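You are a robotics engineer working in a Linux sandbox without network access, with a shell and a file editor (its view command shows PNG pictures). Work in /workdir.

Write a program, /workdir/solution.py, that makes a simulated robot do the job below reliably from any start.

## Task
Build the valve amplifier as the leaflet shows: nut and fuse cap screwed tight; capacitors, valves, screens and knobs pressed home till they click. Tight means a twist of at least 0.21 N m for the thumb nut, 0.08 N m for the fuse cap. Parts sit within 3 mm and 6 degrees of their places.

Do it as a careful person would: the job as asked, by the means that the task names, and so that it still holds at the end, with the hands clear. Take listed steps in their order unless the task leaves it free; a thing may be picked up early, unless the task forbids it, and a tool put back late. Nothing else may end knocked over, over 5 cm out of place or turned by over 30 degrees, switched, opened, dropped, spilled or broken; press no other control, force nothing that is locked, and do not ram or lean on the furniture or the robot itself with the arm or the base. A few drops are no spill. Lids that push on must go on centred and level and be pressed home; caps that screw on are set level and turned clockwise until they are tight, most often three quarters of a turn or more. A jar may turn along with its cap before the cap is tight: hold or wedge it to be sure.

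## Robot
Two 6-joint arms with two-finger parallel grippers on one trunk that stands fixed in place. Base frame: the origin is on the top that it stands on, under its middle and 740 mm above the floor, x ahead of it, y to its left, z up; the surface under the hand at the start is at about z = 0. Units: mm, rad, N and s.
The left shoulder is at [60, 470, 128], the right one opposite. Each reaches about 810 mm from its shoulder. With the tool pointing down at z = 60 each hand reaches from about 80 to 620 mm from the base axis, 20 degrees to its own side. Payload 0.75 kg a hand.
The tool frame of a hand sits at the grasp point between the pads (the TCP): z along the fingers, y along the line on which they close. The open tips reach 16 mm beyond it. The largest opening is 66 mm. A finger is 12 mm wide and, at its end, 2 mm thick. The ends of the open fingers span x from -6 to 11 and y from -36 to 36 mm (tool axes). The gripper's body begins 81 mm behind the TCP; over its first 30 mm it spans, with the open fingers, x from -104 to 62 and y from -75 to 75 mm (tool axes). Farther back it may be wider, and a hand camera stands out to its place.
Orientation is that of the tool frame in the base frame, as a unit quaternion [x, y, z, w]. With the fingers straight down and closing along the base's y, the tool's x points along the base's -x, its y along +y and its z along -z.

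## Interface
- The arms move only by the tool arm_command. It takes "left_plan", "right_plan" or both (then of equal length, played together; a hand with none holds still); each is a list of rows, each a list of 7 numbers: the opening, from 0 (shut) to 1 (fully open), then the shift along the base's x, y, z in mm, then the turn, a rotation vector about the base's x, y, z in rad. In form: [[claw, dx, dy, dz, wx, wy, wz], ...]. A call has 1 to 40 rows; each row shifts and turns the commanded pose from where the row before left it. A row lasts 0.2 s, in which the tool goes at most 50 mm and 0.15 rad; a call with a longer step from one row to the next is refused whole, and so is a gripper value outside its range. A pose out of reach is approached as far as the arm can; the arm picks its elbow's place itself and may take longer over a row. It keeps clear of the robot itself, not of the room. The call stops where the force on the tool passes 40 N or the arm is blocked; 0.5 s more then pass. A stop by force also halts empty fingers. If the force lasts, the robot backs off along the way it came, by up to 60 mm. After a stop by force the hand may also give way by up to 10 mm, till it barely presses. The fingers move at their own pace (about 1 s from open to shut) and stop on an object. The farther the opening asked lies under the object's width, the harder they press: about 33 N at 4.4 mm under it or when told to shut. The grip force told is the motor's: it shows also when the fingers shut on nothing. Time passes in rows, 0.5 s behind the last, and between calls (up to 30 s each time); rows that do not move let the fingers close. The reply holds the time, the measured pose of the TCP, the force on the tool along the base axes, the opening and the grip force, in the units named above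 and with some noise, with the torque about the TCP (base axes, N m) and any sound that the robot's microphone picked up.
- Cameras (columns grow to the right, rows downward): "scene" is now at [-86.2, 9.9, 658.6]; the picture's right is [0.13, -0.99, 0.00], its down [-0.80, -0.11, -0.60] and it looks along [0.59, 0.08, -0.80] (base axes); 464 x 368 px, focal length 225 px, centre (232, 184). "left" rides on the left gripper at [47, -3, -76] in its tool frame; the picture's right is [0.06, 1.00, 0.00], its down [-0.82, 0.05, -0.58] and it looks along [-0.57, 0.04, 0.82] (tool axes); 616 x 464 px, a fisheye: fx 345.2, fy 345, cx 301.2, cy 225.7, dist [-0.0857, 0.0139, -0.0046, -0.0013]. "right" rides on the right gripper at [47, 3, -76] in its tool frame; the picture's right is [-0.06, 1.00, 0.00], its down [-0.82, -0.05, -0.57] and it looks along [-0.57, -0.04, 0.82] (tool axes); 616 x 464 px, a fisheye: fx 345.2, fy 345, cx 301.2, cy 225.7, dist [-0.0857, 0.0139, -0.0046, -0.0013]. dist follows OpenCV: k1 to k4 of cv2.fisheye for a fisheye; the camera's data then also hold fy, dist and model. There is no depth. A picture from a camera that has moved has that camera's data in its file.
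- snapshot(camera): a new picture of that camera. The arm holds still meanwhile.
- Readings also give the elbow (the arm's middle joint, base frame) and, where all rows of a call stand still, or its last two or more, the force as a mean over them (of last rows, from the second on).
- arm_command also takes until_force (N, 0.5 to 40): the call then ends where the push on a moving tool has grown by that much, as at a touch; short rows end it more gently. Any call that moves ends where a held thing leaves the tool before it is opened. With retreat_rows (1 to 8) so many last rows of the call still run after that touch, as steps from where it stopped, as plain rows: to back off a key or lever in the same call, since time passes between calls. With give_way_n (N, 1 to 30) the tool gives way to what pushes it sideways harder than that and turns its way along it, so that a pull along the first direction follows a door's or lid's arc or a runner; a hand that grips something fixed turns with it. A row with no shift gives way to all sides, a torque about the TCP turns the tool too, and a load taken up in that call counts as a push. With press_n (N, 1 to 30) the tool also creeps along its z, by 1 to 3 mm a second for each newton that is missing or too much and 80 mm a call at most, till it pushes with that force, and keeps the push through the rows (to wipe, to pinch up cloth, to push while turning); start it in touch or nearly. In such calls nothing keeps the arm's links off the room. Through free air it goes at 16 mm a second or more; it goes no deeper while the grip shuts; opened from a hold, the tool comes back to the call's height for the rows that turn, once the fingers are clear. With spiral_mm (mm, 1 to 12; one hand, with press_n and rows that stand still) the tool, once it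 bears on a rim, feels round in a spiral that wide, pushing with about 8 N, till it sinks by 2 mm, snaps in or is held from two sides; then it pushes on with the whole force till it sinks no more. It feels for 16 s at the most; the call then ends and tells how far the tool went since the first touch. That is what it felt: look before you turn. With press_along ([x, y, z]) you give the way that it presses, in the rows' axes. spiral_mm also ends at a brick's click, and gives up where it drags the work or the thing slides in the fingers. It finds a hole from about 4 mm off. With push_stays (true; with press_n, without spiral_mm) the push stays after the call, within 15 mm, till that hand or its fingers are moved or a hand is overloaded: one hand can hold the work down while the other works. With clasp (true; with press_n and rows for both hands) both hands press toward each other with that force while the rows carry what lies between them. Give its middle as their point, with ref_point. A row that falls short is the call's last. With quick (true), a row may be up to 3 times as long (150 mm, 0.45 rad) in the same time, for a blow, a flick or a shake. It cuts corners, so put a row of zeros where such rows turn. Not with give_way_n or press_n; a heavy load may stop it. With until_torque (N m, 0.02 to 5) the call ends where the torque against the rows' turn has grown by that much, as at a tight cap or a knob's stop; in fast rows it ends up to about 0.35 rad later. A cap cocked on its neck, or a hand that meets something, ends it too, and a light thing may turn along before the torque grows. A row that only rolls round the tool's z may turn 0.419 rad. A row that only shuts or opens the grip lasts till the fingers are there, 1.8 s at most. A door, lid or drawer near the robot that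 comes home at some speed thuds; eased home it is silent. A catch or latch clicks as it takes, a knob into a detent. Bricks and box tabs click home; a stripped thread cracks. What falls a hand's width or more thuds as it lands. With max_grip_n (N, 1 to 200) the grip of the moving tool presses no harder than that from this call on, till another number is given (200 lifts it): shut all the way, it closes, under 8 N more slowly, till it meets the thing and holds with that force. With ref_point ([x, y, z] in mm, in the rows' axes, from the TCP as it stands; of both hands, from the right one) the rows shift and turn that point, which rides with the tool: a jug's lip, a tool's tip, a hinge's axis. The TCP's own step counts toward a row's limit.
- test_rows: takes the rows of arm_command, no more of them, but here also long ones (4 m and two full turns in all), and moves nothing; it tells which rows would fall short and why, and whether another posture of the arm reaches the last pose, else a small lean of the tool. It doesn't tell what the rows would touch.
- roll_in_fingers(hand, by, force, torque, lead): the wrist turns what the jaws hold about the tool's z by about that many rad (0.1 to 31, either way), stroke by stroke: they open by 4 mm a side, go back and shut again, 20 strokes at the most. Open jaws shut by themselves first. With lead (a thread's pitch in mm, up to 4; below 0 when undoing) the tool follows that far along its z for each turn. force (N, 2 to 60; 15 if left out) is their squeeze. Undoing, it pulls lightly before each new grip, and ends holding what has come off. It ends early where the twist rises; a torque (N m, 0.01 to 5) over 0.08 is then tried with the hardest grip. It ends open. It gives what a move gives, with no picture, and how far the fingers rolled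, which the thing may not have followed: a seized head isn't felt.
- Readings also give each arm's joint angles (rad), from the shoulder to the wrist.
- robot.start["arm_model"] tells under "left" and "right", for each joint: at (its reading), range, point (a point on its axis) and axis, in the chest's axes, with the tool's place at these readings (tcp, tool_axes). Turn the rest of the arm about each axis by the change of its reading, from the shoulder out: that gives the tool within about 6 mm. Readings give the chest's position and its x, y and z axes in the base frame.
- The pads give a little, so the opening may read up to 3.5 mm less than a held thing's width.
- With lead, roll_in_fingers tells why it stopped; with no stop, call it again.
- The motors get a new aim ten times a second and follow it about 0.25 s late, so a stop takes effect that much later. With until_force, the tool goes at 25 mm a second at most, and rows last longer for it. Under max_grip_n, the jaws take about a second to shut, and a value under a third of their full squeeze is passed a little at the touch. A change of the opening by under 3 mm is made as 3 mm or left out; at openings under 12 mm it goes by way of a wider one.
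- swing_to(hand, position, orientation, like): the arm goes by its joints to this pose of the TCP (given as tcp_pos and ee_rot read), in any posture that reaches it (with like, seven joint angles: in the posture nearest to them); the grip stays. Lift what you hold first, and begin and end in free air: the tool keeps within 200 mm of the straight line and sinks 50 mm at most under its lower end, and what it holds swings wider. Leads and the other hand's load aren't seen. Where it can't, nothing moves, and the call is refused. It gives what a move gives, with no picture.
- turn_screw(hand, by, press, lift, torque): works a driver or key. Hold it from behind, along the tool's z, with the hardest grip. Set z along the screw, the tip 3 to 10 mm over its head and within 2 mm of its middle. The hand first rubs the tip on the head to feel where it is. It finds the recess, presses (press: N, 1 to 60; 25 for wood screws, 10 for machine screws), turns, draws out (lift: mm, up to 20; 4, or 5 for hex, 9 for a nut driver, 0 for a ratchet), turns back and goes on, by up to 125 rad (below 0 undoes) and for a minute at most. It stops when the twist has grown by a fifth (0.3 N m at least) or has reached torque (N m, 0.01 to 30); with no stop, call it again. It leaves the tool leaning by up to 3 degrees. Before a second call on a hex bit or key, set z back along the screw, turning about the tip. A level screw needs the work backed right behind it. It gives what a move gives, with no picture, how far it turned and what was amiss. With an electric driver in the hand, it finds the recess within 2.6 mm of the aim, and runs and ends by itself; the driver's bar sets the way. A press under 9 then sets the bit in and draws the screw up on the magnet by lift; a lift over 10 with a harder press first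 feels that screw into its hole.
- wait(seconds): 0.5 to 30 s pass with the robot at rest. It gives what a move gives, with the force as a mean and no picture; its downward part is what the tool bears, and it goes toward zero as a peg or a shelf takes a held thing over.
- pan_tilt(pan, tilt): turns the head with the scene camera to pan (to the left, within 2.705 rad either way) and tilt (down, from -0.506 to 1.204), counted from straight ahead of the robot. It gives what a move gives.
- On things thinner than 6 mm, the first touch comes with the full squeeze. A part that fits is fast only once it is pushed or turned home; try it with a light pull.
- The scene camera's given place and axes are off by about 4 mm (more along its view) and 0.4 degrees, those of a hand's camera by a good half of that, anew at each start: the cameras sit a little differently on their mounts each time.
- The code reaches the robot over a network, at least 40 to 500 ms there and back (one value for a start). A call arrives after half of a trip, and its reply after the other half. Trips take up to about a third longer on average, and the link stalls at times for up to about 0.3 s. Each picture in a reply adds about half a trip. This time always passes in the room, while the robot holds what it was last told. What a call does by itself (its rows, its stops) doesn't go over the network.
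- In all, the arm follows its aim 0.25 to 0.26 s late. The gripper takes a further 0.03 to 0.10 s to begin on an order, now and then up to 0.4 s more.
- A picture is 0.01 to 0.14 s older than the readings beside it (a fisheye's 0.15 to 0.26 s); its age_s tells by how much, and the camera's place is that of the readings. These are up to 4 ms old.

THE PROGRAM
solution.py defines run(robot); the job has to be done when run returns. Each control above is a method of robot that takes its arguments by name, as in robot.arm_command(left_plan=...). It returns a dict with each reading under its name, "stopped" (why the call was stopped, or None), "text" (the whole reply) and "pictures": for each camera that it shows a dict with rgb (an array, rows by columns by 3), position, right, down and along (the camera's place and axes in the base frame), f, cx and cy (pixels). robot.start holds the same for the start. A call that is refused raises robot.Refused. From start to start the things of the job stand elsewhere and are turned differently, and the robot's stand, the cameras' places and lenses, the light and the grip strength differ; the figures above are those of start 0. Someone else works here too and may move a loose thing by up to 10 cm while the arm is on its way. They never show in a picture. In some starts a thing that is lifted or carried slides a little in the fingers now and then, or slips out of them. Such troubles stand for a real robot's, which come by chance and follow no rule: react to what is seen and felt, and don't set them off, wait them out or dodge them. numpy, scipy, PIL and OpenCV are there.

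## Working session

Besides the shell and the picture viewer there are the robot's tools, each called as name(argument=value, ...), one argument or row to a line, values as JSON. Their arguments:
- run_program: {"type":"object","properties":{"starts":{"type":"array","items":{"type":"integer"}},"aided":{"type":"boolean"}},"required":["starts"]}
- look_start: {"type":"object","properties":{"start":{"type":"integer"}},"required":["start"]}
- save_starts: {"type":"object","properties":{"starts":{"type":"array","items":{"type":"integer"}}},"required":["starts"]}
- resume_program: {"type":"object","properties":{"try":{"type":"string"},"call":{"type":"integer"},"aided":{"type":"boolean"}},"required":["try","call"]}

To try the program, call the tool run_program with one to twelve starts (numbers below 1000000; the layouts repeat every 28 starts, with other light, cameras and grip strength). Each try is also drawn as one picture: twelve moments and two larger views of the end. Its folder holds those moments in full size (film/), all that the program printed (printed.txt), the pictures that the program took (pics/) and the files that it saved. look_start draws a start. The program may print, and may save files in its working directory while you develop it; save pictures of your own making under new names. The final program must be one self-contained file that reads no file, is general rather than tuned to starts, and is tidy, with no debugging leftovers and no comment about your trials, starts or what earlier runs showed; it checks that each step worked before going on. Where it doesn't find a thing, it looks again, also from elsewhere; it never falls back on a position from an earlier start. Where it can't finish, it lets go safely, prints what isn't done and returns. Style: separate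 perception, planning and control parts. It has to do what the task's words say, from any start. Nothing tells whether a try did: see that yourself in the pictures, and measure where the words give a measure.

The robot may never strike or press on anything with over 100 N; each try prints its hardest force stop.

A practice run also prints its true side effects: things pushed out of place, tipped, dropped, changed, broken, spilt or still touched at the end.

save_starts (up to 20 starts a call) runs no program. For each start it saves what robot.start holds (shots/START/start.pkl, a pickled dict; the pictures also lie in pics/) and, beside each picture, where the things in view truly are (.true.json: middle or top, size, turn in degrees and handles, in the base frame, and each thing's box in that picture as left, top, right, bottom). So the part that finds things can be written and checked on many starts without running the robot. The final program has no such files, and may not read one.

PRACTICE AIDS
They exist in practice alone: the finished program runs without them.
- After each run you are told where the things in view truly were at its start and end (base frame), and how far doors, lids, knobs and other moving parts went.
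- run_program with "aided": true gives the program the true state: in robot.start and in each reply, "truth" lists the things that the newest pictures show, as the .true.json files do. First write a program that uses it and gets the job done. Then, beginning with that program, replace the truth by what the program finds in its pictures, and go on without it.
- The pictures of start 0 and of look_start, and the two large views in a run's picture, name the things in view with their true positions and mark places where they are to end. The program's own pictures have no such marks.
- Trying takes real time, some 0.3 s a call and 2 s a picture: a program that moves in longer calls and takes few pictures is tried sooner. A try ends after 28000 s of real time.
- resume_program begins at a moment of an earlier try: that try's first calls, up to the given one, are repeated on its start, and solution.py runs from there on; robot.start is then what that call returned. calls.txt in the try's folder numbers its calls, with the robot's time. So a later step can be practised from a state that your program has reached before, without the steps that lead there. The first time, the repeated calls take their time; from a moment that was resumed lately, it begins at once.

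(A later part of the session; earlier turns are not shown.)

```bash
cd /workdir/dev; tail -14 src/26_parts.py; cat src/32_moves.py src/40_hand.py
```

```text
    chosen = []
    for find in sorted((averaged(c, fits[c], eyes[c]) for c in candidates), key=lambda f: -f.fit):
        lacking = sum(c.kind is find.kind for c in chosen) < wanted[find.kind]
        if lacking and find.fit > 0.15 and all(overlap(find, other) < 8 for other in (*chosen, *known)):
            chosen.append(find)
    return chosen


def bare_cells(picture, cells):
    """Which cells of the table the picture shows as bare wood."""
    rays = cells - picture.eye
    distance = np.linalg.norm(rays, axis=-1)
    wood = sample(cv2.blur(looks_of(picture)[WOOD], (3, 3)), picture.project(cells))
    return (wood > 0.1) & (distance < 650) & (rays[..., 2] < -0.35 * distance)


# =====================================================================================================
# Planning: grips, and the way of a part to its seat
# =====================================================================================================

# For each kind: the width that the fingers meet, the height of their tips in a grip from above, and that of a slanted grip.
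HOLDS = {TRANSFORMER: (58, 6, 15), DISC: (21.6, 4.8, 8), NUT: (28, 3.5, 7), FUSE: (6.3, 20, 25), FUSE_CAP: (22, 9, 15),
         CAPACITOR: (30, 20, 28), SCREEN: (29, 25, 31), GREEN_VALVE: (20, 19, 30), RED_VALVE: (26, 29, 38),
         BLACK_VALVE: (31, 40, 47), RED_KNOB: (23, 7, 11), BLUE_KNOB: (23, 7, 11), YELLOW_KNOB: (23, 7, 11)}
TIP, TIP_EDGES, PAD = 16.0, np.array([-6.0, 11.0]), np.array([3.0, 0.0, 9.5])
UPRIGHT_SLANTS, RAISING_SLANTS = (0, 10, -10, 20, -20, 28, -28), (36, 43, 50, -48, -55, -61)
RELAYING_SLANTS = (75, -75, 90, -90, 105, -105, 128, -128, 142, -142)
SPINS = np.array([pose(rotation(UP * angle)) for angle in np.arange(48) * math.pi / 24])


class Grip:
    """How a part sits in the fingers: they close across its axis, and slant by so many degrees from it."""

    def __init__(self, kind, slant):
        self.kind, self.slant = kind, slant
        self.width, tips, height = HOLDS[kind]
        turn = hand_turn(0, math.radians(slant))
        place = -turn @ (PAD * [kind not in (NUT, FUSE_CAP), 1, 1])
        corners = place + TIP * turn[:, 2] + TIP_EDGES[:, None] * turn[:, 0]
        if slant in UPRIGHT_SLANTS:
            place[2] += tips - corners[:, 2].min()
        else:
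            beyond = max((np.sign(slant) * corners[:, 0]).max() - kind.radius + 2.5, 0)
            place += [-np.sign(slant) * beyond, 0, height]
        self.tool = pose(turn, place)

    @property
    def load(self):
        """Balls in the tool frame that fill the part."""
        kind = self.kind
        heights = np.linspace(0.3 * min(kind.radius, kind.height), kind.height - 0.3 * min(kind.radius, kind.height), 4)
        if kind.height > 1.5 * kind.radius:
            centres, radius = heights[:, None] * UP, kind.radius
        else:
            radius = kind.height / 2 + 1
            centres = (kind.radius - radius + 2) * SPINS[::6, :3, 0] + UP * kind.height / 2
        return np.c_[carry(inverse(self.tool), centres), np.full(len(centres), radius)]


def lowest_tip(tool):
    """The height of the lowest corner of the fingertips."""
    return tool[2, 3] + TIP * tool[2, 2] + (TIP_EDGES * tool[2, 0]).min()


def payload(part):
    """What the fingers take of a find."""
    return Part(FUSE, part.foot + UP * FUSE_IN_STAND, UP) if part.kind is FUSE_STAND else part


def aligned(tool, held, foot, axis):
    """The pose near that of the tool which puts the part held in it on this foot and axis."""
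    frame = tool @ held
    return nudged(frame, np.r_[foot - frame[:3, 3], turn_between(frame[:3, 2], axis)]) @ inverse(held)


def free_roll(room, arm, tool):
    """The angles of the last joint between which the hand can roll from this pose: back first, then forth."""
    angles = np.arange(-60, 61) * 0.1
    tools = tool @ np.array([pose(rotation(UP * angle)) for angle in angles])
    spin = arm.solve(tool)[5] - arm.sign * angles
    free = (room.least_clearance(tools, BODY_BALLS, room.cylinders()) > 10) & (np.abs(spin) < 2.75)
    return spin[60 - np.argmin(np.r_[free[59::-1], False])], spin[60 + np.argmin(np.r_[free[61:], False])]


@dataclass
class Stance:
    """Where a hand stands to take or leave a part, and how far it opens there."""

    tool: np.ndarray
    opening: float


@dataclass
class Move:
    """One carry of a part, to its seat or to a stop on the table."""

    side: str
    grip: Grip
    take: Stance
    leave: Stance
    stop: Part
    cost: float


class MovePlanner:
    """Finds the safest chain of carries from where a part is to its seat, with stops on the table to change the grip or the hand."""

    HOVER, STOP_COST = 50.0, 14.0

    def __init__(self, room, part, seat):
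        self.room, self.seat = room, seat
        self.part = payload(part)
        self.cylinders = room.cylinders(without=part)

    def finger_costs(self, tools, grip):
        """For each tool pose, the cost and size of the opening that best keeps the fingers off the neighbours."""
        openings, costs = np.minimum(grip.width + np.array([16, 10, 6]), MAX_GAP), []
        for opening, extra in zip(openings, (0, 1, 3)):
            things, table = self.room.clearances(tools, hand_balls(opening)[:2 * len(FINGER_BALLS)], self.cylinders)
            near = things.min(-1)
            costs.append(np.where((near > -3) & (table.min(-1) > 1), extra + 0.5 * np.maximum(4 - near, 0) ** 2, np.inf))
        return np.min(costs, 0), openings[np.argmin(costs, 0)]

    def rate(self, arm, grip, frames, rise, in_the_open=False):
        """For each frame of the part, the cost of the best stance, its tool pose and its opening."""
        tools = frames[:, None] @ SPINS[::4 if in_the_open else 1] @ grip.tool
        roll = np.abs(tools[..., 2, 1])
        usable = (tools[..., 2, 2] < (-0.55 if grip.slant > 0 else -0.45)) & (roll < (0.01 if in_the_open else 0.51))
        ease = np.full(usable.shape, -1.0)
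        ease[usable] = np.minimum(arm.ease(tools[usable]), arm.ease(shifted(tools[usable], UP * rise)) + 0.05)
        usable = ease > 0
        costs, openings = np.full(usable.shape, np.inf), np.full(usable.shape, min(grip.width + 24, MAX_GAP), float)
        if usable.any():
            q, chosen = arm.solve(tools[usable]), tools[usable]
            things, table = self.room.clearances(chosen, BODY_BALLS, self.cylinders)
            body = np.minimum(things.min(-1), table.min(-1))
            costs[usable] = (np.where(body > 7, 0.04 * np.maximum(22 - body, 0) ** 2, np.inf) + 25 * np.maximum(0.25 - ease[usable], 0)
                             + 40 * roll[usable] ** 2 + 5 * roll[usable] + np.abs(q) @ [0, 0, 0, 0.5, 0, 0.4] + 4 * np.maximum(0.8 - q[:, 4], 0))
            if not in_the_open:
                extra, openings[usable] = self.finger_costs(chosen, grip)
                costs[usable] += extra
        best = np.arange(len(frames)), costs.argmin(1)
        return costs[best], tools[best], openings[best]

    def stops(self, count, lying):
        """Poses of the part at free places of the table that lie near its way."""
        spots = self.room.cells[::8, ::8].reshape(-1, 3)
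        spots = spots[self.room.in_work_area(spots)]
        kind = self.part.kind
        free = self.room.distances(spots + UP * 10, self.cylinders) - (kind.height / 2 if lying else kind.radius)
        target = self.seat.frame(self.room.calibration.chassis, 0)[:3, 3]
        detour = np.linalg.norm(spots - self.part.middle, axis=1) + np.linalg.norm(spots - target, axis=1)
        order = np.argsort(detour + 6 * np.maximum(60 - free, 0))
        order = order[free[order] > 22][:count]
        extras = 0.004 * detour[order] + 0.1 * np.maximum(50 - free[order], 0)
        if not lying:
            return [Part(kind, spot, UP) for spot in spots[order]], extras
        axes = SPINS[::6, :3, 0]
        return ([Part(kind, spot + UP * kind.radius - axis * kind.height / 2, axis) for spot in spots[order] for axis in axes],
                np.repeat(extras, len(axes)))

    def search(self, slants, stops, extras, shunned):
        """The first carry of the cheapest chain over these stops, or None."""
        start, end = self.part.frame, self.seat.frame(self.room.calibration.chassis, self.seat.home)
        between = np.array([stop.frame for stop in stops]).reshape(-1, 4, 4)
        holds, rated = [(side, Grip(self.part.kind, slant)) for side in SIDES for slant in slants], []
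        for side, grip in holds:
            arm = self.room.calibration.arms[side]
            here = self.rate(arm, grip, start[None], self.HOVER)
            there = self.rate(arm, grip, end[None], self.seat.clear - self.seat.home + 15)
            here[0][0] += 12 * shunned.count((side, grip.slant))
            there[0][0] += 0.004 * grip.slant ** 2 + 0.25 * abs(grip.slant)
            if grip.slant not in ((0,) if self.seat.way == SCREW else UPRIGHT_SLANTS):
                there[0][0] = np.inf
            rated.append([np.concatenate(v) for v in zip(here, there, self.rate(arm, grip, between, self.HOVER, True))])
        costs = np.array([cost for cost, _, _ in rated])
        to_go = np.r_[np.inf, 0.0, np.full(len(stops), np.inf)]
        for _ in range(3):
            onward = (costs + to_go).min(1)
            to_go[2:] = (costs[:, 2:] + onward[:, None]).min(0) + self.STOP_COST + extras
        totals = costs[:, :1] + costs + to_go
        hold, node = np.unravel_index(totals.argmin(), totals.shape)
        if not np.isfinite(totals[hold, node]):
            return None
        take, leave = (Stance(rated[hold][1][i], rated[hold][2][i]) for i in (0, node))
        return Move(*holds[hold], take, leave, stops[node - 2] if node > 1 else None, totals[hold, node])

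    def plan(self, shunned=()):
        """The next carry; grips (side, slant) that have failed are shunned."""
        best = self.search(UPRIGHT_SLANTS, [], np.zeros(0), shunned)
        if (best is None or best.cost > 1.5 * self.STOP_COST) and self.part.kind is not FUSE:
            best = self.search(UPRIGHT_SLANTS + RAISING_SLANTS, *self.stops(90, False), shunned)
        if best is None or best.cost > 5.5 * self.STOP_COST:
            (standing, a), (lying, b) = self.stops(40, False), self.stops(25, True)
            wider = self.search(UPRIGHT_SLANTS + RAISING_SLANTS + RELAYING_SLANTS, standing + lying, np.r_[a, b], shunned)
            best = min(filter(None, (best, wider)), key=lambda move: move.cost, default=None)
        return best


# =====================================================================================================
# Control: one hand
# =====================================================================================================

class Trouble(Exception):
    """A step has not worked out."""


class Hand:
    """Moves one arm in calibrated coordinates and keeps its latest readings."""

    ROW_SHIFT, ROW_TURN, ROW_ROLL = 45.0, 0.14, 0.4
    PLAY = np.radians([0.18, 0.55, 0.45, 0.18, 0.22, 0.18])
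    STIFFNESS = np.array([43.0, 265.0, 227.0, 78.0, 37.0, 10.4]) * 1000    # N mm per rad

    def __init__(self, rig, side):
        self.rig, self.side = rig, side
        self.model = rig.calibration
        self.arm = self.model.arms[side]
        self.take_readings(rig.robot.start)
        self.aim, self.strain, self.sag = self.read_pose, np.zeros(6), np.zeros(6)
        self.claw, self.load = 1.0, NO_BALLS

    def take_readings(self, reply):
        side = self.side
        rough = np.array(reply[side + "_joint angles"], float)[[0, 1, 3, 4, 5, 6]]
        self.joints = self.arm.refine(rough, np.array(reply[side + "_tcp_pos"], float))
        self.read_pose = self.arm.forward(self.joints)
        self.force = np.array(reply[side + "_ft_force"], float)
        self.twist = -np.array(reply[side + "_moment"], float) @ self.read_pose[:3, 2]
        self.gap = float(reply[side + "_finger_gap"])

    @property
    def tool(self):
        """The true pose of the tool."""
        return self.model.tool(self.side, self.joints)

    @property
    def posture(self):
        return self.model.true_joints(self.side, self.joints)

    @property
    def tips(self):
        return lowest_tip(self.tool)

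    def as_read(self, tool):
        """What the readings would tell with the tool truly at this pose."""
        joints = self.arm.solve(tool)
        if np.isnan(joints).any():
            return tool @ inverse(self.tool) @ self.read_pose
        return self.arm.forward(self.model.read_joints(self.side, joints))

    def rows_through(self, poses, pace=1.0):
        """Rows of even length that lead from the first of these commanded poses through the others."""
        steps = np.array([step_between(a, b) for a, b in zip(poses, poses[1:])])
        lengths = np.maximum(np.linalg.norm(steps[:, :3], axis=1) / self.ROW_SHIFT,
                             np.linalg.norm(steps[:, 3:], axis=1) / self.ROW_TURN) / pace + 1e-9
        ends = np.cumsum(lengths)
        rows, here = [], poses[0]
        for mark in np.linspace(0, ends[-1], math.ceil(ends[-1]) + 1)[1:]:
            i = min(np.searchsorted(ends, mark), len(steps) - 1)
            there = nudged(poses[i], steps[i] * (1 - (ends[i] - mark) / lengths[i]))
            rows.append(np.r_[self.claw, step_between(here, there)])
            here = there
        return rows

    def still(self, count):
        return [np.r_[self.claw, np.zeros(6)]] * count

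    def send(self, rows, **options):
        """Plays the rows; the reply tells of the last call that they took."""
        while True:
            now, rows = rows[:40], rows[40:]
            reply = self.rig.call("arm_command", **{self.side + "_plan": [[float(v) for v in row] for row in now]}, **options)
            aims = [self.aim]
            for row in now:
                aims.append(nudged(aims[-1], row[1:]))
            for change in np.nan_to_num(np.diff(self.arm.solve(np.array(aims)), axis=0)):
                self.strain = np.clip(self.strain + change, -self.PLAY, self.PLAY)
            self.aim = aims[-1]
            if "row's line" in reply["text"]:
                way = unit(step_between(aims[0], aims[-1])[:3])
                self.aim = shifted(self.aim, way * (step_between(self.aim, self.read_pose)[:3] @ way))
                return reply
            if reply["stopped"] or "out of reach" in reply["text"] or "press_n" in options:
                self.aim, self.strain = self.read_pose, np.zeros(6)
                return reply
            if not rows:
                return reply

    def move(self, *tools):
        return self.send(self.rows_through([self.aim] + [self.as_read(tool) for tool in tools]))

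    def go(self, goal, speed=60.0, rest=2, push=0.0, **options):
        """Goes straight to a goal, first taking up the play of the joints that turn back.

        The joints are soft: with a push, in N straight down, the command leads by just what they give under it.
        """
        wanted = self.as_read(goal)
        joints = self.arm.solve(wanted)
        if np.isnan(joints + self.arm.solve(self.aim)).any():
            return self.send(self.rows_through([self.aim, wanted], speed / 5 / self.ROW_SHIFT) + self.still(rest), **options)
        _, points, axes = self.arm.chain(self.posture)
        give = np.cross(axes, goal[:3, 3] - points) @ (-UP * push) / self.STIFFNESS
        change = joints + give - self.joints
        play = (np.sign(change) * self.PLAY - self.strain) * np.minimum(np.abs(change) / self.PLAY, 1)
        taut = self.arm.forward(self.arm.solve(self.aim) + play)
        end = self.arm.forward(joints + give + self.sag + self.strain + play)
        rows = self.rows_through([self.aim, taut]) + self.rows_through([taut, end], speed / 5 / self.ROW_SHIFT)
        return self.send(rows + self.still(rest), **options)

    def correct(self, goal, speed=60.0, rest=2, **options):
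        """Goes to a goal from rest in free air, allowing for how far the arm now hangs off its command."""
        self.sag = np.nan_to_num(self.arm.solve(self.aim) - self.joints - self.strain)
        return self.go(goal, speed, rest, **options)

    def settle(self, goal, sideways, upwards, tries=4):
        """Corrects in free air until the tool is within so many mm of the goal."""
        for _ in range(tries):
            miss = step_between(self.tool, goal)
            if np.hypot(*miss[:2]) < sideways and abs(miss[2]) < upwards and np.linalg.norm(miss[3:]) < 0.02:
                break
            if self.correct(shifted(goal, -UP * miss[2] * (abs(miss[2]) < upwards)))["stopped"]:
                raise Trouble(f"the {self.side} hand has met something")
        note('   settled', _, step_between(self.tool, goal)[:3], np.degrees(step_between(self.tool, goal)[3:]))

    def rise(self, height, rest=0, speed=90.0):
        """Goes straight up, as far as the arm reaches."""
        heights = [h for h in np.arange(height, 10, -5) if self.arm.ease(shifted(self.tool, UP * h)) > -0.1]
        return self.go(shifted(self.tool, UP * max(heights, default=10)), speed, rest)

    def touch_down(self, depth, force=7.0):
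        """Lowers the tool slowly by at most so many mm; tells whether it met something."""
        rows = self.rows_through([self.aim, shifted(self.aim, -UP * depth)], 3 / self.ROW_SHIFT)
        return bool(self.send(rows, until_force=force)["stopped"])

    def feel(self, force, width):
        """Feels round in a spiral for the hole that the held part is to go into."""
        down = self.read_pose[:3, :3] @ self.tool[:3, :3].T @ -UP
        return self.send(self.still(5), press_n=force, press_along=[float(v) for v in down], spiral_mm=width)

    def roll_rows(self, angle, step=ROW_ROLL):
        """Rows that turn the tool about its own axis, clockwise as seen from behind."""
        count = math.ceil(abs(angle) / step + 1e-9)
        return [np.r_[self.claw, 0, 0, 0, self.aim[:3, 2] * angle / count]] * count

    def roll_to(self, spin):
        """The roll that takes the last joint to this angle."""
        return self.arm.sign * (self.posture[5] - spin)

    def open_to(self, gap):
        self.claw = min(gap / MAX_GAP, 1.0)
        self.send(self.still(2))

    def shut(self, force=200):
        self.claw = 0.0
        self.send(self.still(3), max_grip_n=force)

    def travel(self, goal, *then, rest=0):
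        """Goes to a posture on a clear path, then straight through further tool poses."""
        path = transit(self.rig.room, self.arm, self.posture, goal, hand_balls(max(self.gap, self.claw * MAX_GAP), self.load))
        poses = [self.arm.forward(self.model.read_joints(self.side, q)) for q in path]
        return self.send(self.rows_through([self.aim] + poses + [self.as_read(tool) for tool in then]) + self.still(rest))

    def come_over(self, tool, height, rest):
        """Travels to a tool pose by way of one above it."""
        heights = [h for h in np.linspace(height, 0, 5) if self.arm.ease(shifted(tool, UP * h)) > -0.1]
        return self.travel(self.arm.solve(shifted(tool, UP * max(heights, default=0))), tool, rest=rest)

    @property
    def parking(self):
        return pose(hand_turn(math.pi), self.arm.shoulder + [220, 0, 130])

    def park(self):
        if np.linalg.norm(self.tool[:3, 3] - self.parking[:3, 3]) > 40:
            self.travel(self.arm.solve(self.parking))

    def picture(self, reply):
        picture = Picture(reply["pictures"][self.side], np.eye(4))
        picture.taken = self.side, self.joints, self.gap
        self.rig.place(picture)
        return picture

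    def look(self):
        return self.picture(self.rig.call("snapshot", camera=self.side))


class Rig:
    """The robot: its calibration, its hands and its head."""

    def __init__(self, robot):
        self.robot = robot
        self.calibration = Calibration()
        self.room = None
        self.hands = {side: Hand(self, side) for side in SIDES}

    def call(self, control, **arguments):
        reply = getattr(self.robot, control)(**arguments)
        for side, hand in self.hands.items():
            if side + "_tcp_pos" in reply:
                hand.take_readings(reply)
        return reply

    def use(self, side):
        """That hand, with the other one out of its way."""
        for other, hand in self.hands.items():
            if other != side:
                hand.park()
        return self.hands[side]

    def place(self, picture):
        """Gives a hand camera's picture its pose by the present calibration."""
        side, joints, gap = picture.taken
        tool = self.calibration.tool(side, joints)
        picture.place = tool @ self.calibration.mount(side)
        picture.block_fingers(tool, gap)

    def overview(self):
        data = self.call("snapshot", camera="scene")["pictures"]["scene"]
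        u, _, v = np.linalg.svd(np.column_stack([data["right"], data["down"], data["along"]]))
        return Picture(data, pose(u @ v, data["position"]))
```

```bash
cd /workdir/dev; cat src/50_scout.py src/60_handling.py src/70_build.py; cat dbg.py
```

```text
# =====================================================================================================
# Control: looking around
# =====================================================================================================

class Scout:
    """Takes the cameras around: calibrates the arms, maps the table and keeps track of the parts."""

    def __init__(self, rig):
        self.rig, self.model = rig, rig.calibration
        self.room, self.spots, self.views = None, None, {}

    def find_furniture(self):
        picture = self.rig.overview()
        chassis = find_chassis(picture)
        if chassis is None:
            raise Trouble("the chassis is not in view")
        self.model.new_chassis_place(chassis)
        self.room = self.rig.room = Room(self.model, find_leaflet(picture, chassis))

    def view(self, hand, index):
        hand.claw = 1.0
        hand.travel(self.views[hand.side].postures[index], rest=3)
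        return hand.look()

    def sight_chassis(self, picture, rough):
        """Adds what the picture tells of the chassis to the calibration."""
        side, joints, _ = picture.taken
        camera = inverse(self.model.chassis) @ picture.place
        if rough:
            camera = search_chassis(picture, camera)
        camera, information, share = track_chassis(picture, camera, picture.blocked, [], (8, 5, 3, 2), np.array([10] * 3 + [0.1] * 3))
        if share > 0.6:
            self.model.add(side, joints, camera, information)
        return share > 0.6

    def survey(self):
        for hand in self.rig.hands.values():
            hand.move(hand.parking)
        self.find_furniture()
        spots = self.room.cells[::4, ::4].reshape(-1, 3) + UP * 10
        spots = self.spots = spots[self.room.in_work_area(spots) & (np.abs(spots[:, 0] - 350) < 320) & (self.room.from_furniture(spots) > 12)]
        unseen, pictures = np.ones(len(spots), bool), []
        for side, hand in self.rig.hands.items():
            template = hand.picture(self.rig.robot.start)
            views = self.views[side] = ViewPlanner(self.room, side, template)
            cover, first, sighted = views.coverage(spots), len(pictures), 0
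            while sighted < 6:
                index = views.for_calibration(hand.posture)
                if index is None or len(pictures) - first > 14:
                    raise Trouble(f"the {side} hand's camera does not make out the chassis")
                pictures.append(self.view(hand, index))
                sighted += self.sight_chassis(pictures[-1], sighted < 3)
                unseen &= ~cover[index] | (sighted < 3)
            own = (spots[:, 1] > self.model.chassis[1, 3] - 40) | (side == "right")
            for _ in range(10):
                gains = cover[:, unseen & own].sum(1)
                index = views.choose(gains * (gains >= 6), hand.posture, 35)
                if index is None:
                    break
                pictures.append(self.view(hand, index))
                self.sight_chassis(pictures[-1], False)
                unseen &= ~cover[index]
            hand.park()
            seat = camera_seat(pictures[first:], self.model.mounts[side])
            if seat is not None:
                self.model.mounts[side] = seat
            for _ in range(3):
                self.model.refit()
        for picture in pictures:
            self.rig.place(picture)
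        self.book(take_stock(pictures, self.room, KIT), pictures)

    def book(self, parts, pictures):
        self.room.parts += parts
        for picture in pictures:
            self.room.bare |= bare_cells(picture, self.room.cells)
        self.room.update_clutter()

    def sweep(self, near, radius):
        """New pictures of the table around a place."""
        spots = self.spots[np.linalg.norm(self.spots - near, axis=1) < radius]
        unseen, pictures = np.ones(len(spots), bool), []
        for side in sorted(SIDES, key=lambda side: np.linalg.norm(self.model.arms[side].shoulder - near)):
            views = self.views[side]
            views.refresh()
            cover = views.coverage(spots)
            for _ in range(10):
                gains = cover[:, unseen].sum(1)
                index = views.choose(gains * (gains >= 6), self.rig.hands[side].posture, 35)
                if index is None:
                    break
                pictures.append(self.view(self.rig.use(side), index))
                unseen &= ~cover[index]
        return pictures

    def search(self, kind, near):
        """Looks for a part that is not where it was: around that place first, then all over the table."""
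        for radius in (150, 2000):
            pictures = self.sweep(near, radius)
            found = take_stock(pictures, self.room, {kind: 1}, self.room.parts, any_state=kind is not FUSE_STAND)
            note('search', kind.name, radius, [(f.middle, f.state, round(f.fit, 2)) for f in found])
            self.book(found, pictures)
            if found:
                return

    def inspect(self, hand, part):
        """Fits a part anew in a picture from where the hand stands, and books it so."""
        picture = hand.look()
        seen = refit(picture, part, 8, 2000)
        if part.state == LYING:
            seen.way_round += part.way_round
            seen = seen if seen.way_round >= 0 else seen.reversed()
        elif part.kind.usually == LYING:
            seen = max(seen, refit(picture, part.reversed(), 8, 2000), key=lambda fit: fit.fit)
        note('look', part.kind.name, seen.state, 'fit', float(seen.fit), 'view', seen.view, 'way', float(part.way_round), float(seen.way_round), 'moved', seen.middle - part.middle, 'turn', math.degrees(math.acos(np.clip(seen.axis @ part.axis, -1, 1))))
        self.room.parts.remove(part)
        if seen.fit < 0.17:
            raise Trouble(f"the {part.kind.name} is not where it was")
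        self.room.parts.append(seen)
        return seen

    def look_at_end(self, side, tube):
        """Looks along a lying capacitor or screen, to tell which way round it lies."""
        views, hand = self.views[side], self.rig.use(side)
        views.refresh()
        rays = views.cameras[:, :3, 3] - tube.middle
        gains = np.maximum(np.abs(unit(rays) @ tube.axis) - 0.4, 0) / np.linalg.norm(rays, axis=1) * views.sight(tube.core, 330).all(1)
        index = views.choose(gains ** 2, hand.posture, 35)
        if index is None:
            return tube
        hand.claw = 1.0
        hand.travel(views.postures[index], rest=3)
        return self.inspect(hand, tube)

    def chassis_seen(self, picture, held):
        """The chassis frame as a hand's camera sees it from close by, past the part in the fingers."""
        side, joints, _ = picture.taken
        guess = inverse(self.model.chassis) @ picture.place
        blocked = picture.behind([row for part in (*self.room.parts, *self.room.seated, held) for row in part.cylinders()])
        hidden = ["BOLT"] * bool(self.room.filled)
        for rough in (False, True):
            camera, information, share = track_chassis(picture, slide_chassis(picture, guess) if rough else guess, blocked, hidden,
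                                                       (8, 5, 3, 2), np.array([2.0] * 3 + [0.008] * 3))
            note('track', float(share), 'shift', (picture.place @ inverse(camera) @ inverse(self.model.chassis) @ np.r_[held.foot, 1])[:3] - held.foot)
            if share > 0.6:
                self.model.new_chassis_place(picture.place @ inverse(camera))
                self.model.add(side, joints, camera, information)
                self.rig.place(picture)
                return picture.place @ inverse(camera)
        raise Trouble("the chassis is not where it was")


# =====================================================================================================
# Control: handling one part
# =====================================================================================================

class Carry:
    """One hand's work on one part: it takes the part, then sets it down or fits it."""

    def __init__(self, scout, move):
        self.scout, self.room, self.move = scout, scout.room, move
        self.hand = scout.rig.use(move.side)
        self.kind = move.grip.kind
        self.held = None

    @property
    def part(self):
        frame = self.hand.tool @ self.held
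        return Part(self.kind, frame[:3, 3], frame[:3, 2], way_round=1.0)

    def check_grip(self):
        note('gap', self.hand.gap, 'of', self.move.grip.width)
        if not -4.5 < self.hand.gap - self.move.grip.width < 2.5:
            raise Trouble(f"the {self.kind.name} is not in the fingers")

    def approach(self, part):
        """Goes to look at the part; returns it as seen, with the tool pose for the grip or None if that has to be planned anew."""
        hand, stance = self.hand, self.move.take.tool
        lookout = shifted(stance, 25 * UP - 45 * stance[:3, 2] + 20 * stance[:3, 0] * (self.move.grip.slant in UPRIGHT_SLANTS))
        hand.claw = self.move.take.opening / MAX_GAP
        hand.come_over(lookout if hand.arm.ease(lookout) > -0.1 else shifted(stance, 50 * UP), 12, 3)
        seen = self.scout.inspect(hand, part)
        if seen.axis @ part.axis < 0.95 or np.linalg.norm(seen.middle - part.middle) > 10:
            return seen, None
        return seen, aligned(stance, inverse(stance) @ payload(part).frame, payload(seen).foot, seen.axis)

    def take(self, part, stance):
        hand = self.hand
        hand.settle(shifted(stance, UP * (part.top + 9 - lowest_tip(stance))), 1.8, 4)
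        met = hand.correct(shifted(stance, UP * 6), until_force=20)["stopped"] or hand.correct(stance, 30)["stopped"]
        note('at', met, step_between(hand.tool, stance)[:3], hand.force)
        miss = step_between(hand.tool, stance)
        if not met and (np.hypot(*miss[:2]) > 1.8 or miss[2] < -1.5):
            hand.correct(stance, 30)
            note('at', met, step_between(hand.tool, stance)[:3], hand.force)
        hand.shut(20 if self.kind is FUSE else 200)
        self.room.parts.remove(part)
        held = inverse(hand.tool) @ payload(part).frame
        self.held = nudged(held, np.r_[0, -held[1, 3], 0, turn_between(held[:3, 2], unit(held[:3, 2] * [1, 0, 1]))])
        note('in hand', held[:3, 3], held[:3, 2] * 57.3, held=self.held, kind=self.kind.name)
        self.check_grip()
        hand.load = self.move.grip.load
        if part.kind is FUSE_STAND:
            self.room.parts.append(Part(EMPTY_STAND, part.foot, UP))
            hand.rise(22, speed=20)
        hand.rise(45)
        self.check_grip()

    def let_go(self, opening):
        top = self.part.top
        self.hand.open_to(opening)
        self.hand.load, self.held = NO_BALLS, None
        self.hand.rise(top + 28 - self.hand.tips)

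    def set_down(self):
        """Leaves the part at its stop on the table."""
        hand, stop = self.hand, self.move.stop
        goal = aligned(self.move.leave.tool, self.held, stop.foot, stop.axis)
        hand.come_over(shifted(goal, UP * 25), 20, 2)
        self.check_grip()
        hand.settle(shifted(goal, UP * 14), 4, 4)
        note('picture', hand.look() and 'put')
        met = hand.touch_down(36)
        note('touch', met, 'z off', hand.tool[2, 3] - goal[2, 3], hand.force)
        self.check_grip()
        left = Part(self.kind, np.r_[self.part.foot[:2], stop.foot[2]], stop.axis, way_round=1.0)
        self.let_go(self.move.leave.opening)
        self.room.parts.append(left)

    def fit(self, seat):
        """Puts the part into its seat and makes it fast there."""
        hand, model = self.hand, self.room.calibration
        chassis = model.chassis

        def goal(height, aside=(0, 0)):
            frame = seat.frame(chassis, height)
            return aligned(self.move.leave.tool, self.held, frame[:3, 3] + [*aside, 0], frame[:3, 2])

        def offset():
            return carry(inverse(seat.frame(chassis, 0)), self.part.foot)

        def tilt():
            return 57.3 * (self.part.axis @ chassis[:3, :3])[:2]

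        hand.come_over(goal(seat.clear + 34), 10, 2)
        hand.correct(goal(seat.clear + 16), rest=3)
        self.check_grip()
        chassis = self.scout.chassis_seen(hand.look(), self.part)
        if seat.clear > seat.entry:
            hand.settle(goal(seat.clear + 6), 1.2, 3)
            hand.correct(goal(seat.entry + 9), 40, until_force=20)
            note('over', offset(), hand.force)
        sunk = seat.entry - 2.5
        for attempt, aside in enumerate(((0, 0), (0, 0), (0.9, 0.5), (-0.9, 0.5), (0, -1.0))):
            hand.settle(goal(seat.entry + 4, aside), 0.7, 2, 5)
            before = offset()
            hand.correct(goal(seat.entry - 7, aside), 12)
            note('peck', attempt, before, '->', offset() - UP * seat.entry, tilt(), hand.force, hand.gap)
            if offset()[2] < sunk:
                break
            hand.go(goal(seat.entry + 8))
        else:
            hand.settle(goal(seat.entry + 4), 0.7, 2, 5)
            hand.feel(9, 4)
            note('spiral', offset() - UP * seat.entry, tilt(), hand.force, hand.gap)
        if seat.way != SCREW:
            reply = hand.go(goal(seat.home - 2), 25)
            note('down', offset() - UP * seat.home, tilt(), hand.force, hand.gap)
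        if seat.way == PRESS:
            for force in (8, 14, 20, 26, 32):
                if "click" in reply["text"]:
                    break
                reply = hand.go(goal(seat.home), 25, 3, force)
                note('push', force, offset() - UP * seat.home, tilt(), hand.force, hand.gap)
                if reply["stopped"]:
                    break
            hand.go(goal(offset()[2]))
        if seat.way == SCREW:
            hand.go(goal(offset()[2]), push=3)
            self.screw(seat, chassis)
        self.let_go(self.move.leave.opening)
        hand.send(hand.still(2))
        note('picture', hand.look() and 'after')
        self.room.filled.append(seat)

    def screw(self, seat, chassis):
        hand = self.hand
        back, forth = free_roll(self.room, hand.arm, hand.tool)
        grip = 200 if self.kind is NUT else VARIANT('cap grip', (16, 200, 200))
        low = VARIANT('low', (0.06, 0.1))
        turned, height = 0.0, self.part.foot[2]

        def offset():
            return carry(inverse(seat.frame(chassis, 0)), self.part.foot)

        note('roll range', float(back), float(forth), 'twist', float(hand.twist))
        for index in range(16):
            for _ in range(4):
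                before = hand.posture[5]
                if hand.roll_to(forth) < 0.3:
                    break
                reply = hand.send(hand.roll_rows(hand.roll_to(forth) - 0.25, 0.3), until_torque=low)
                turned += abs(hand.posture[5] - before)
                note('rolled', float(turned), 'twist', float(hand.twist), hand.force, offset(), hand.gap)
                self.check_grip()
                if not reply["stopped"]:
                    break
                reached = 0
                for torque in (0.1, 0.15, 0.2, 0.25, 0.3, 0.4):
                    if hand.roll_to(forth) < 0.05:
                        break
                    before = hand.posture[5]
                    reply = hand.send(hand.roll_rows(0.24, 0.02), until_torque=torque)
                    turned += abs(hand.posture[5] - before)
                    note('slow', torque, 'by %.3f' % abs(hand.posture[5] - before), 'twist', float(hand.twist), hand.force, offset(), hand.gap)
                    if not reply["stopped"]:
                        break
                    reached = torque
                if reached > seat.torque:
                    note('TIGHT', reached, float(turned))
                    return
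                if np.hypot(*offset()[:2]) > 3:
                    break
            if np.hypot(*offset()[:2]) > 8:
                raise Trouble("the hand has wandered")
            hand.claw = (self.move.grip.width + 12) / MAX_GAP
            hand.send(hand.still(1) + hand.roll_rows(hand.roll_to(back)) + hand.still(2))
            frame = seat.frame(chassis, max(height - turned / (2 * math.pi), seat.home))
            hand.settle(aligned(hand.tool, inverse(self.move.grip.tool), frame[:3, 3], frame[:3, 2]), 1.2, 2.5)
            note('picture', hand.look() and 'stroke')
            hand.shut(grip)
            self.held = inverse(hand.tool) @ frame
            note('regrip', hand.gap, float(hand.twist), self.held[:3, 3])
            self.check_grip()
        note('NOT TIGHT')


# =====================================================================================================
# The job
# =====================================================================================================

class Builder:
    """Works through the leaflet's steps."""

    def __init__(self, robot):
        self.rig = Rig(robot)
        self.scout = Scout(self.rig)

    def fit(self, seat):
        room, kind = self.rig.room, FUSE_STAND if seat.kind is FUSE else seat.kind
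        near, shunned, troubles, spare = seat.frame(room.calibration.chassis, 0)[:3, 3], [], 0, None
        needed = sum(step.kind is seat.kind for step in STEPS[STEPS.index(seat):])
        for _ in range(14):
            carrying = None
            try:
                if sum(part.kind is kind for part in room.parts) < needed:
                    self.scout.search(kind, near)
                loose = [part for part in room.parts if part.kind is kind]
                if not loose:
                    note('NONE TO BE SEEN')
                    break
                part = min(loose, key=lambda part: np.linalg.norm(part.middle - near))
                near = part.middle
                move = MovePlanner(room, part, seat).plan(shunned)
                if move is None:
                    raise Trouble(f"no hand gets at the {seat.kind.name}")
                note('plan', move.side, move.grip.slant, float(move.cost), part.middle, part.axis, '->', move.stop and (move.stop.middle, move.stop.state))
                carrying = Carry(self.scout, move)
                part, stance = carrying.approach(part)
                if part.state == LYING and part.way_round < 0.35 and part.kind in TUBES and spare is None:
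                    spare = self.scout.look_at_end(move.side, part)
                    continue
                if stance is None:
                    continue
                carrying.take(part, stance)
                if move.stop is None:
                    return carrying.fit(seat)
                carrying.set_down()
                near = move.stop.middle
            except Trouble as trouble:
                note('TROUBLE', trouble)
                troubles += 1
                if carrying and carrying.held is not None:
                    note('picture', carrying.hand.look() and 'trouble')
                    carrying.let_go(move.take.opening)
                if troubles > 2:
                    break
        note('GIVEN UP', seat.name)

    def build(self):
        self.scout.survey()
        note('stock', len(self.rig.room.parts))
        for seat in STEPS:
            note('=====', seat.name)
            self.fit(seat)
        for hand in self.rig.hands.values():
            hand.park()


def run(robot):
    Builder(robot).build()
import pickle, time, traceback, random, resource
LOG=[];_call=Rig.call;_look=Hand.look;_build=Builder.build;STATE={};RIG=[]
QUIET=('_tcp_pos','_ee_rot','_ft_force','_moment','_finger_gap','_grasp_force','_joint angles','_elbow','chest ','head pan','joints allow','mean force','stops so far')
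def VARIANT(name,options):
    v=random.SystemRandom().choice(options);note('variant',name,v);return v
def save():
    rig=RIG[0];room=rig.room
    pickle.dump(dict(log=LOG,cal=rig.calibration.__dict__|{'arms':None},leaflet=room.leaflet if room else None,bare=room.bare if room else None),open('log.pkl','wb'))
def note(*a,**k):
    STATE.update(k)
    if a[0]=='=====': STATE['step']=a[1];save()
    if a[0]=='picture':
        if a[1]: LOG[-1]['tag']=a[1]+' '+STATE.get('step','')
        return
    if a[0] in('look','track'): LOG[-1]['tag']=a[0]+' '+STATE.get('step','')
    t=[e['o']['t'] for e in LOG[-5:] if 't' in e['o']]
    open('notes.txt','a').write('[%d %.0fs] '%(len(LOG),t[-1] if t else 0)+' '.join(str(x) if not isinstance(x,float) else '%.2f'%x for x in a).replace('array','')+'\n')
    if a[0] in('GIVEN UP','CRASH'): print(*a)
def call(self,control,**a):
    r=_call(self,control,**a)
    if r.get('t',0)>1750: raise RuntimeError('too long')
    a={k:np.array(v,np.float32) if 'plan' in k else v for k,v in a.items()}
    extra=' | '.join(l for l in r['text'].split('\n') if l.strip() and not any(k in l for k in QUIET) and not l.startswith('t:') and not l.startswith('truth'))
    LOG.append(dict(kind=control,args=a,o={k:v for k,v in r.items() if k not in('pictures','text','truth') and 'chest' not in k and 'elbow' not in k},tool={h:x.tool for h,x in self.hands.items()},text=extra if control!='snapshot' else '',tag='',chassis=self.calibration.chassis if self.calibration.chassis_places else None,state=dict(STATE)))
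    if control!='snapshot' and (extra or r['stopped']): note('   ',(extra or r['stopped'])[:150])
    if control=='snapshot':
        LOG[-1]['data']={k:v for k,v in r['pictures'][a['camera']].items() if k!='rgb'}
        if 'truth' in r: LOG[-1]['truth']=[(t['name'],t['centre'],t.get('tilt'),t.get('foot_top_z')) for t in r['truth']]
        if self.room: LOG[-1].update(parts=[(p.kind.name,p.foot,p.axis) for p in self.room.parts],filled=[s.name for s in self.room.filled])
    return r
def look(self):
    p=_look(self);LOG[-1].update(place=p.place,side=self.side,gap=self.gap,joints=self.joints,mount=self.model.mount(self.side));return p
def build(self):
    RIG.append(self.rig)
    try: _build(self)
    except Exception: print(traceback.format_exc());note('CRASH')
    note('END','cpu',time.process_time(),'MB',resource.getrusage(resource.RUSAGE_SELF).ru_maxrss//1024);save()
Rig.call=call;Hand.look=look;Builder.build=build
np.set_printoptions(precision=1,suppress=True,linewidth=170)
```

```bash
cd /workdir/dev; cat lib.py tools.py ed.py build.py; ls; ls ../runs
```

```text
import build,pickle,json,time,sys
exec(compile(build.source(),'lib_src','exec'))
def note(*a,**k): pass
from tools import sheet,load,snaps
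np.set_printoptions(precision=2,suppress=True,linewidth=170)
def truth(s):
    seen={}
    for c in ['scene','left','right']:
        for t in json.load(open(f'/workdir/shots/{s%28}/pics/000_{c}.true.json'))['things']: seen[(t['name'],tuple(t['centre']))]=t
    return list(seen.values())
def given(d):
    u,_,vt=np.linalg.svd(np.array([d['right'],d['down'],d['along']]).T);return pose(u@vt,d['position'])
def session(run):
    D=load(run);C=Calibration();C.__dict__.update({k:v for k,v in D['cal'].items() if k!='arms'})
    room=Room(C,D['leaflet']);pics=[]
    for i,e in enumerate(D['log']):
        if 'joints' in e:
            T=C.tool(e['side'],e['joints']);P=Picture(e['data'],T@C.mount(e['side']));P.block_fingers(T,e['gap']);P.taken=e['side'],e['joints'],e['gap'];P.tag=e['tag'];P.index=i+1;P.tool=T;pics.append(P)
    return D,C,room,pics
RUNS=['008_start0','008_start12','008_start25']+['009_start%d'%s for s in (1,15,22,9,18,23,27,2,19,7)]
NAMES={'ring transformer':TRANSFORMER,'clamp disc':DISC,'fuse':FUSE_STAND,'thumb nut':NUT,'blue capacitor':CAPACITOR,'red rectifier valve':RED_VALVE,'large black valve':BLACK_VALVE,'small green valve':GREEN_VALVE,'valve screen':SCREEN,'red knob':RED_KNOB,'blue knob':BLUE_KNOB,'yellow knob':YELLOW_KNOB,'fuse cap':FUSE_CAP}
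def true_parts(s): return [(NAMES[t['name']],np.array(t['centre'],float)) for t in truth(s) if t['name'] in NAMES]
import numpy as np, pickle, cv2
from scipy.spatial.transform import Rotation as Rot
import glob
class Lazy(dict):
    def __missing__(self,k):
        if k=='rgb': return cv2.imread(self['file'])[...,::-1].copy()
        raise KeyError(k)
def load(run):
    D=pickle.load(open(f'/workdir/runs/{run}/log.pkl','rb'))
    fs=sorted(glob.glob(f'/workdir/runs/{run}/pics/*.png'),key=lambda f:int(f.split('/')[-1].split('_')[0]))[3:]
    for e,f in zip([e for e in D['log'] if e['kind']=='snapshot' and 'data' in e],fs):
        if 'rgb' not in e['data']: e['data']=Lazy(e['data'],file=f)
    return D
def snaps(D,h=None):
    return [(e['h'],e['o']['pictures'][e['h']],e['last']) for e in D['log'] if e['kind']=='snap' and (e['h']==h if h else e['h']!='scene')]
def campose(p):
    R=np.array([p['right'],p['down'],p['along']]).T
    u,_,vt=np.linalg.svd(R); return u@vt,np.array(p['position'])
def proj(p,X,R=None,t=None):
    if R is None: R,t=campose(p)
    Y=(X-t)@R
    if 'dist' not in p: return np.stack([p['f']*Y[...,0]/Y[...,2]+p['cx'],p['f']*Y[...,1]/Y[...,2]+p['cy']],-1)
    r=np.hypot(Y[...,0],Y[...,1])+1e-9; th=np.arctan2(r,Y[...,2]); k=p['dist']; t2=th*th
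    d=th*(1+t2*(k[0]+t2*(k[1]+t2*(k[2]+t2*k[3]))))/r
    return np.stack([p['f']*Y[...,0]*d+p['cx'],p['fy']*Y[...,1]*d+p['cy']],-1)
def sheet(ims,cols,name,scale=1,labels=None):
    ims=[cv2.resize(i,None,fx=scale,fy=scale,interpolation=cv2.INTER_CUBIC if scale>1 else cv2.INTER_AREA) if scale!=1 else i for i in ims]
    h=max(i.shape[0] for i in ims);w=max(i.shape[1] for i in ims);rows=-(-len(ims)//cols)
    W=np.zeros((rows*h,cols*w,3),np.uint8)
    for k,i in enumerate(ims):
        if i.ndim==2: i=np.dstack([i]*3)
        W[k//cols*h:k//cols*h+i.shape[0],k%cols*w:k%cols*w+i.shape[1]]=i
        if labels: cv2.putText(W,str(labels[k]),(k%cols*w+3,k//cols*h+14),0,0.5,(255,255,0),1)
    cv2.imwrite('/workdir/v/'+name+'.png',W[...,::-1])
def sub(f,a,b,cnt=1):
    s=open('/workdir/dev/src/'+f).read();assert a in s,(f,a);open('/workdir/dev/src/'+f,'w').write(s.replace(a,b,cnt))
def between(f,a,b,new):
    s=open('/workdir/dev/src/'+f).read();i=s.index(a);j=s.index(b,i) if b else len(s);open('/workdir/dev/src/'+f,'w').write(s[:i]+new+s[j:])
import sys,glob,re
def source(upto=99):
    return ''.join(open(f).read() for f in sorted(glob.glob('/workdir/dev/src/*.py')) if int(f.split('/')[-1][:2])<=upto)
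if __name__=='__main__':
    s=source()
    if '--final' in sys.argv: s=re.sub(r'(?m)^ *note\(.*\n','',s)
    else:
        for extra in sys.argv[1:]: s+='\n\n'+open('/workdir/dev/'+extra).read()
    compile(s,'solution.py','exec');open('/workdir/solution.py','w').write(s)
L7.pkl
P2.pkl
P3a.pkl
P3b.pkl
V0.pkl
V1.pkl
V2.pkl
an1.py
an2.py
an3.py
an4.py
an5.py
an6.py
an7.py
build.py
dbg.py
e1.py
e2.py
e3.py
e4.py
e5.py
e_cal.py
ed.py
exp_base.py
fing.pkl
fing.py
fit2.py
fitmodel.py
kin0.py
lib.py
mock.py
nv.sh
o0.txt
o1.txt
ov.py
scene7.pkl
sfm.py
shots.py
src
stock_008_start0.pkl
stock_008_start12.pkl
stock_008_start25.pkl
stock_009_start1.pkl
stock_009_start15.pkl
stock_009_start18.pkl
stock_009_start19.pkl
stock_009_start2.pkl
stock_009_start22.pkl
stock_009_start23.pkl
stock_009_start27.pkl
stock_009_start7.pkl
stock_009_start9.pkl
t1.py
t10.py
t11.py
t12.py
t13.py
t14.py
t15.py
t16.py
t17.py
t18.py
t19.py
t2.py
t20.py
t21.py
t22.py
t23.py
t24.py
t24_0.txt
t24_1.txt
t25.py
t26.py
t27.py
t28.py
t29.py
t3.py
t30.py
t31.py
t32.py
t33.py
t34.py
t35.py
t36.py
t37.py
t4.py
t40.py
t41.py
t42.py
t43.py
t44.py
t45.py
t46.py
t47.py
t48.py
t49.py
t5.py
t50.py
t51.py
t52.py
t6.py
t7.py
t8.py
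t9.py
tones.pkl
tools.py
002_start1
004_start0
005_start0
005_start4
005_start8
006_start0
006_start11
006_start4
006_start8
007_start0
008_start0
008_start12
008_start25
009_start1
009_start15
009_start18
009_start19
009_start2
009_start22
009_start23
009_start27
009_start7
009_start9
010_start0
011_start0
011_start23
012_start0
012_start23
013_start0
013_start23
013_start9
014_start0
014_start12
014_start23
014_start9
015_start101
015_start102
015_start104
015_start105
015_start108
015_start110
015_start115
015_start116
015_start118
```

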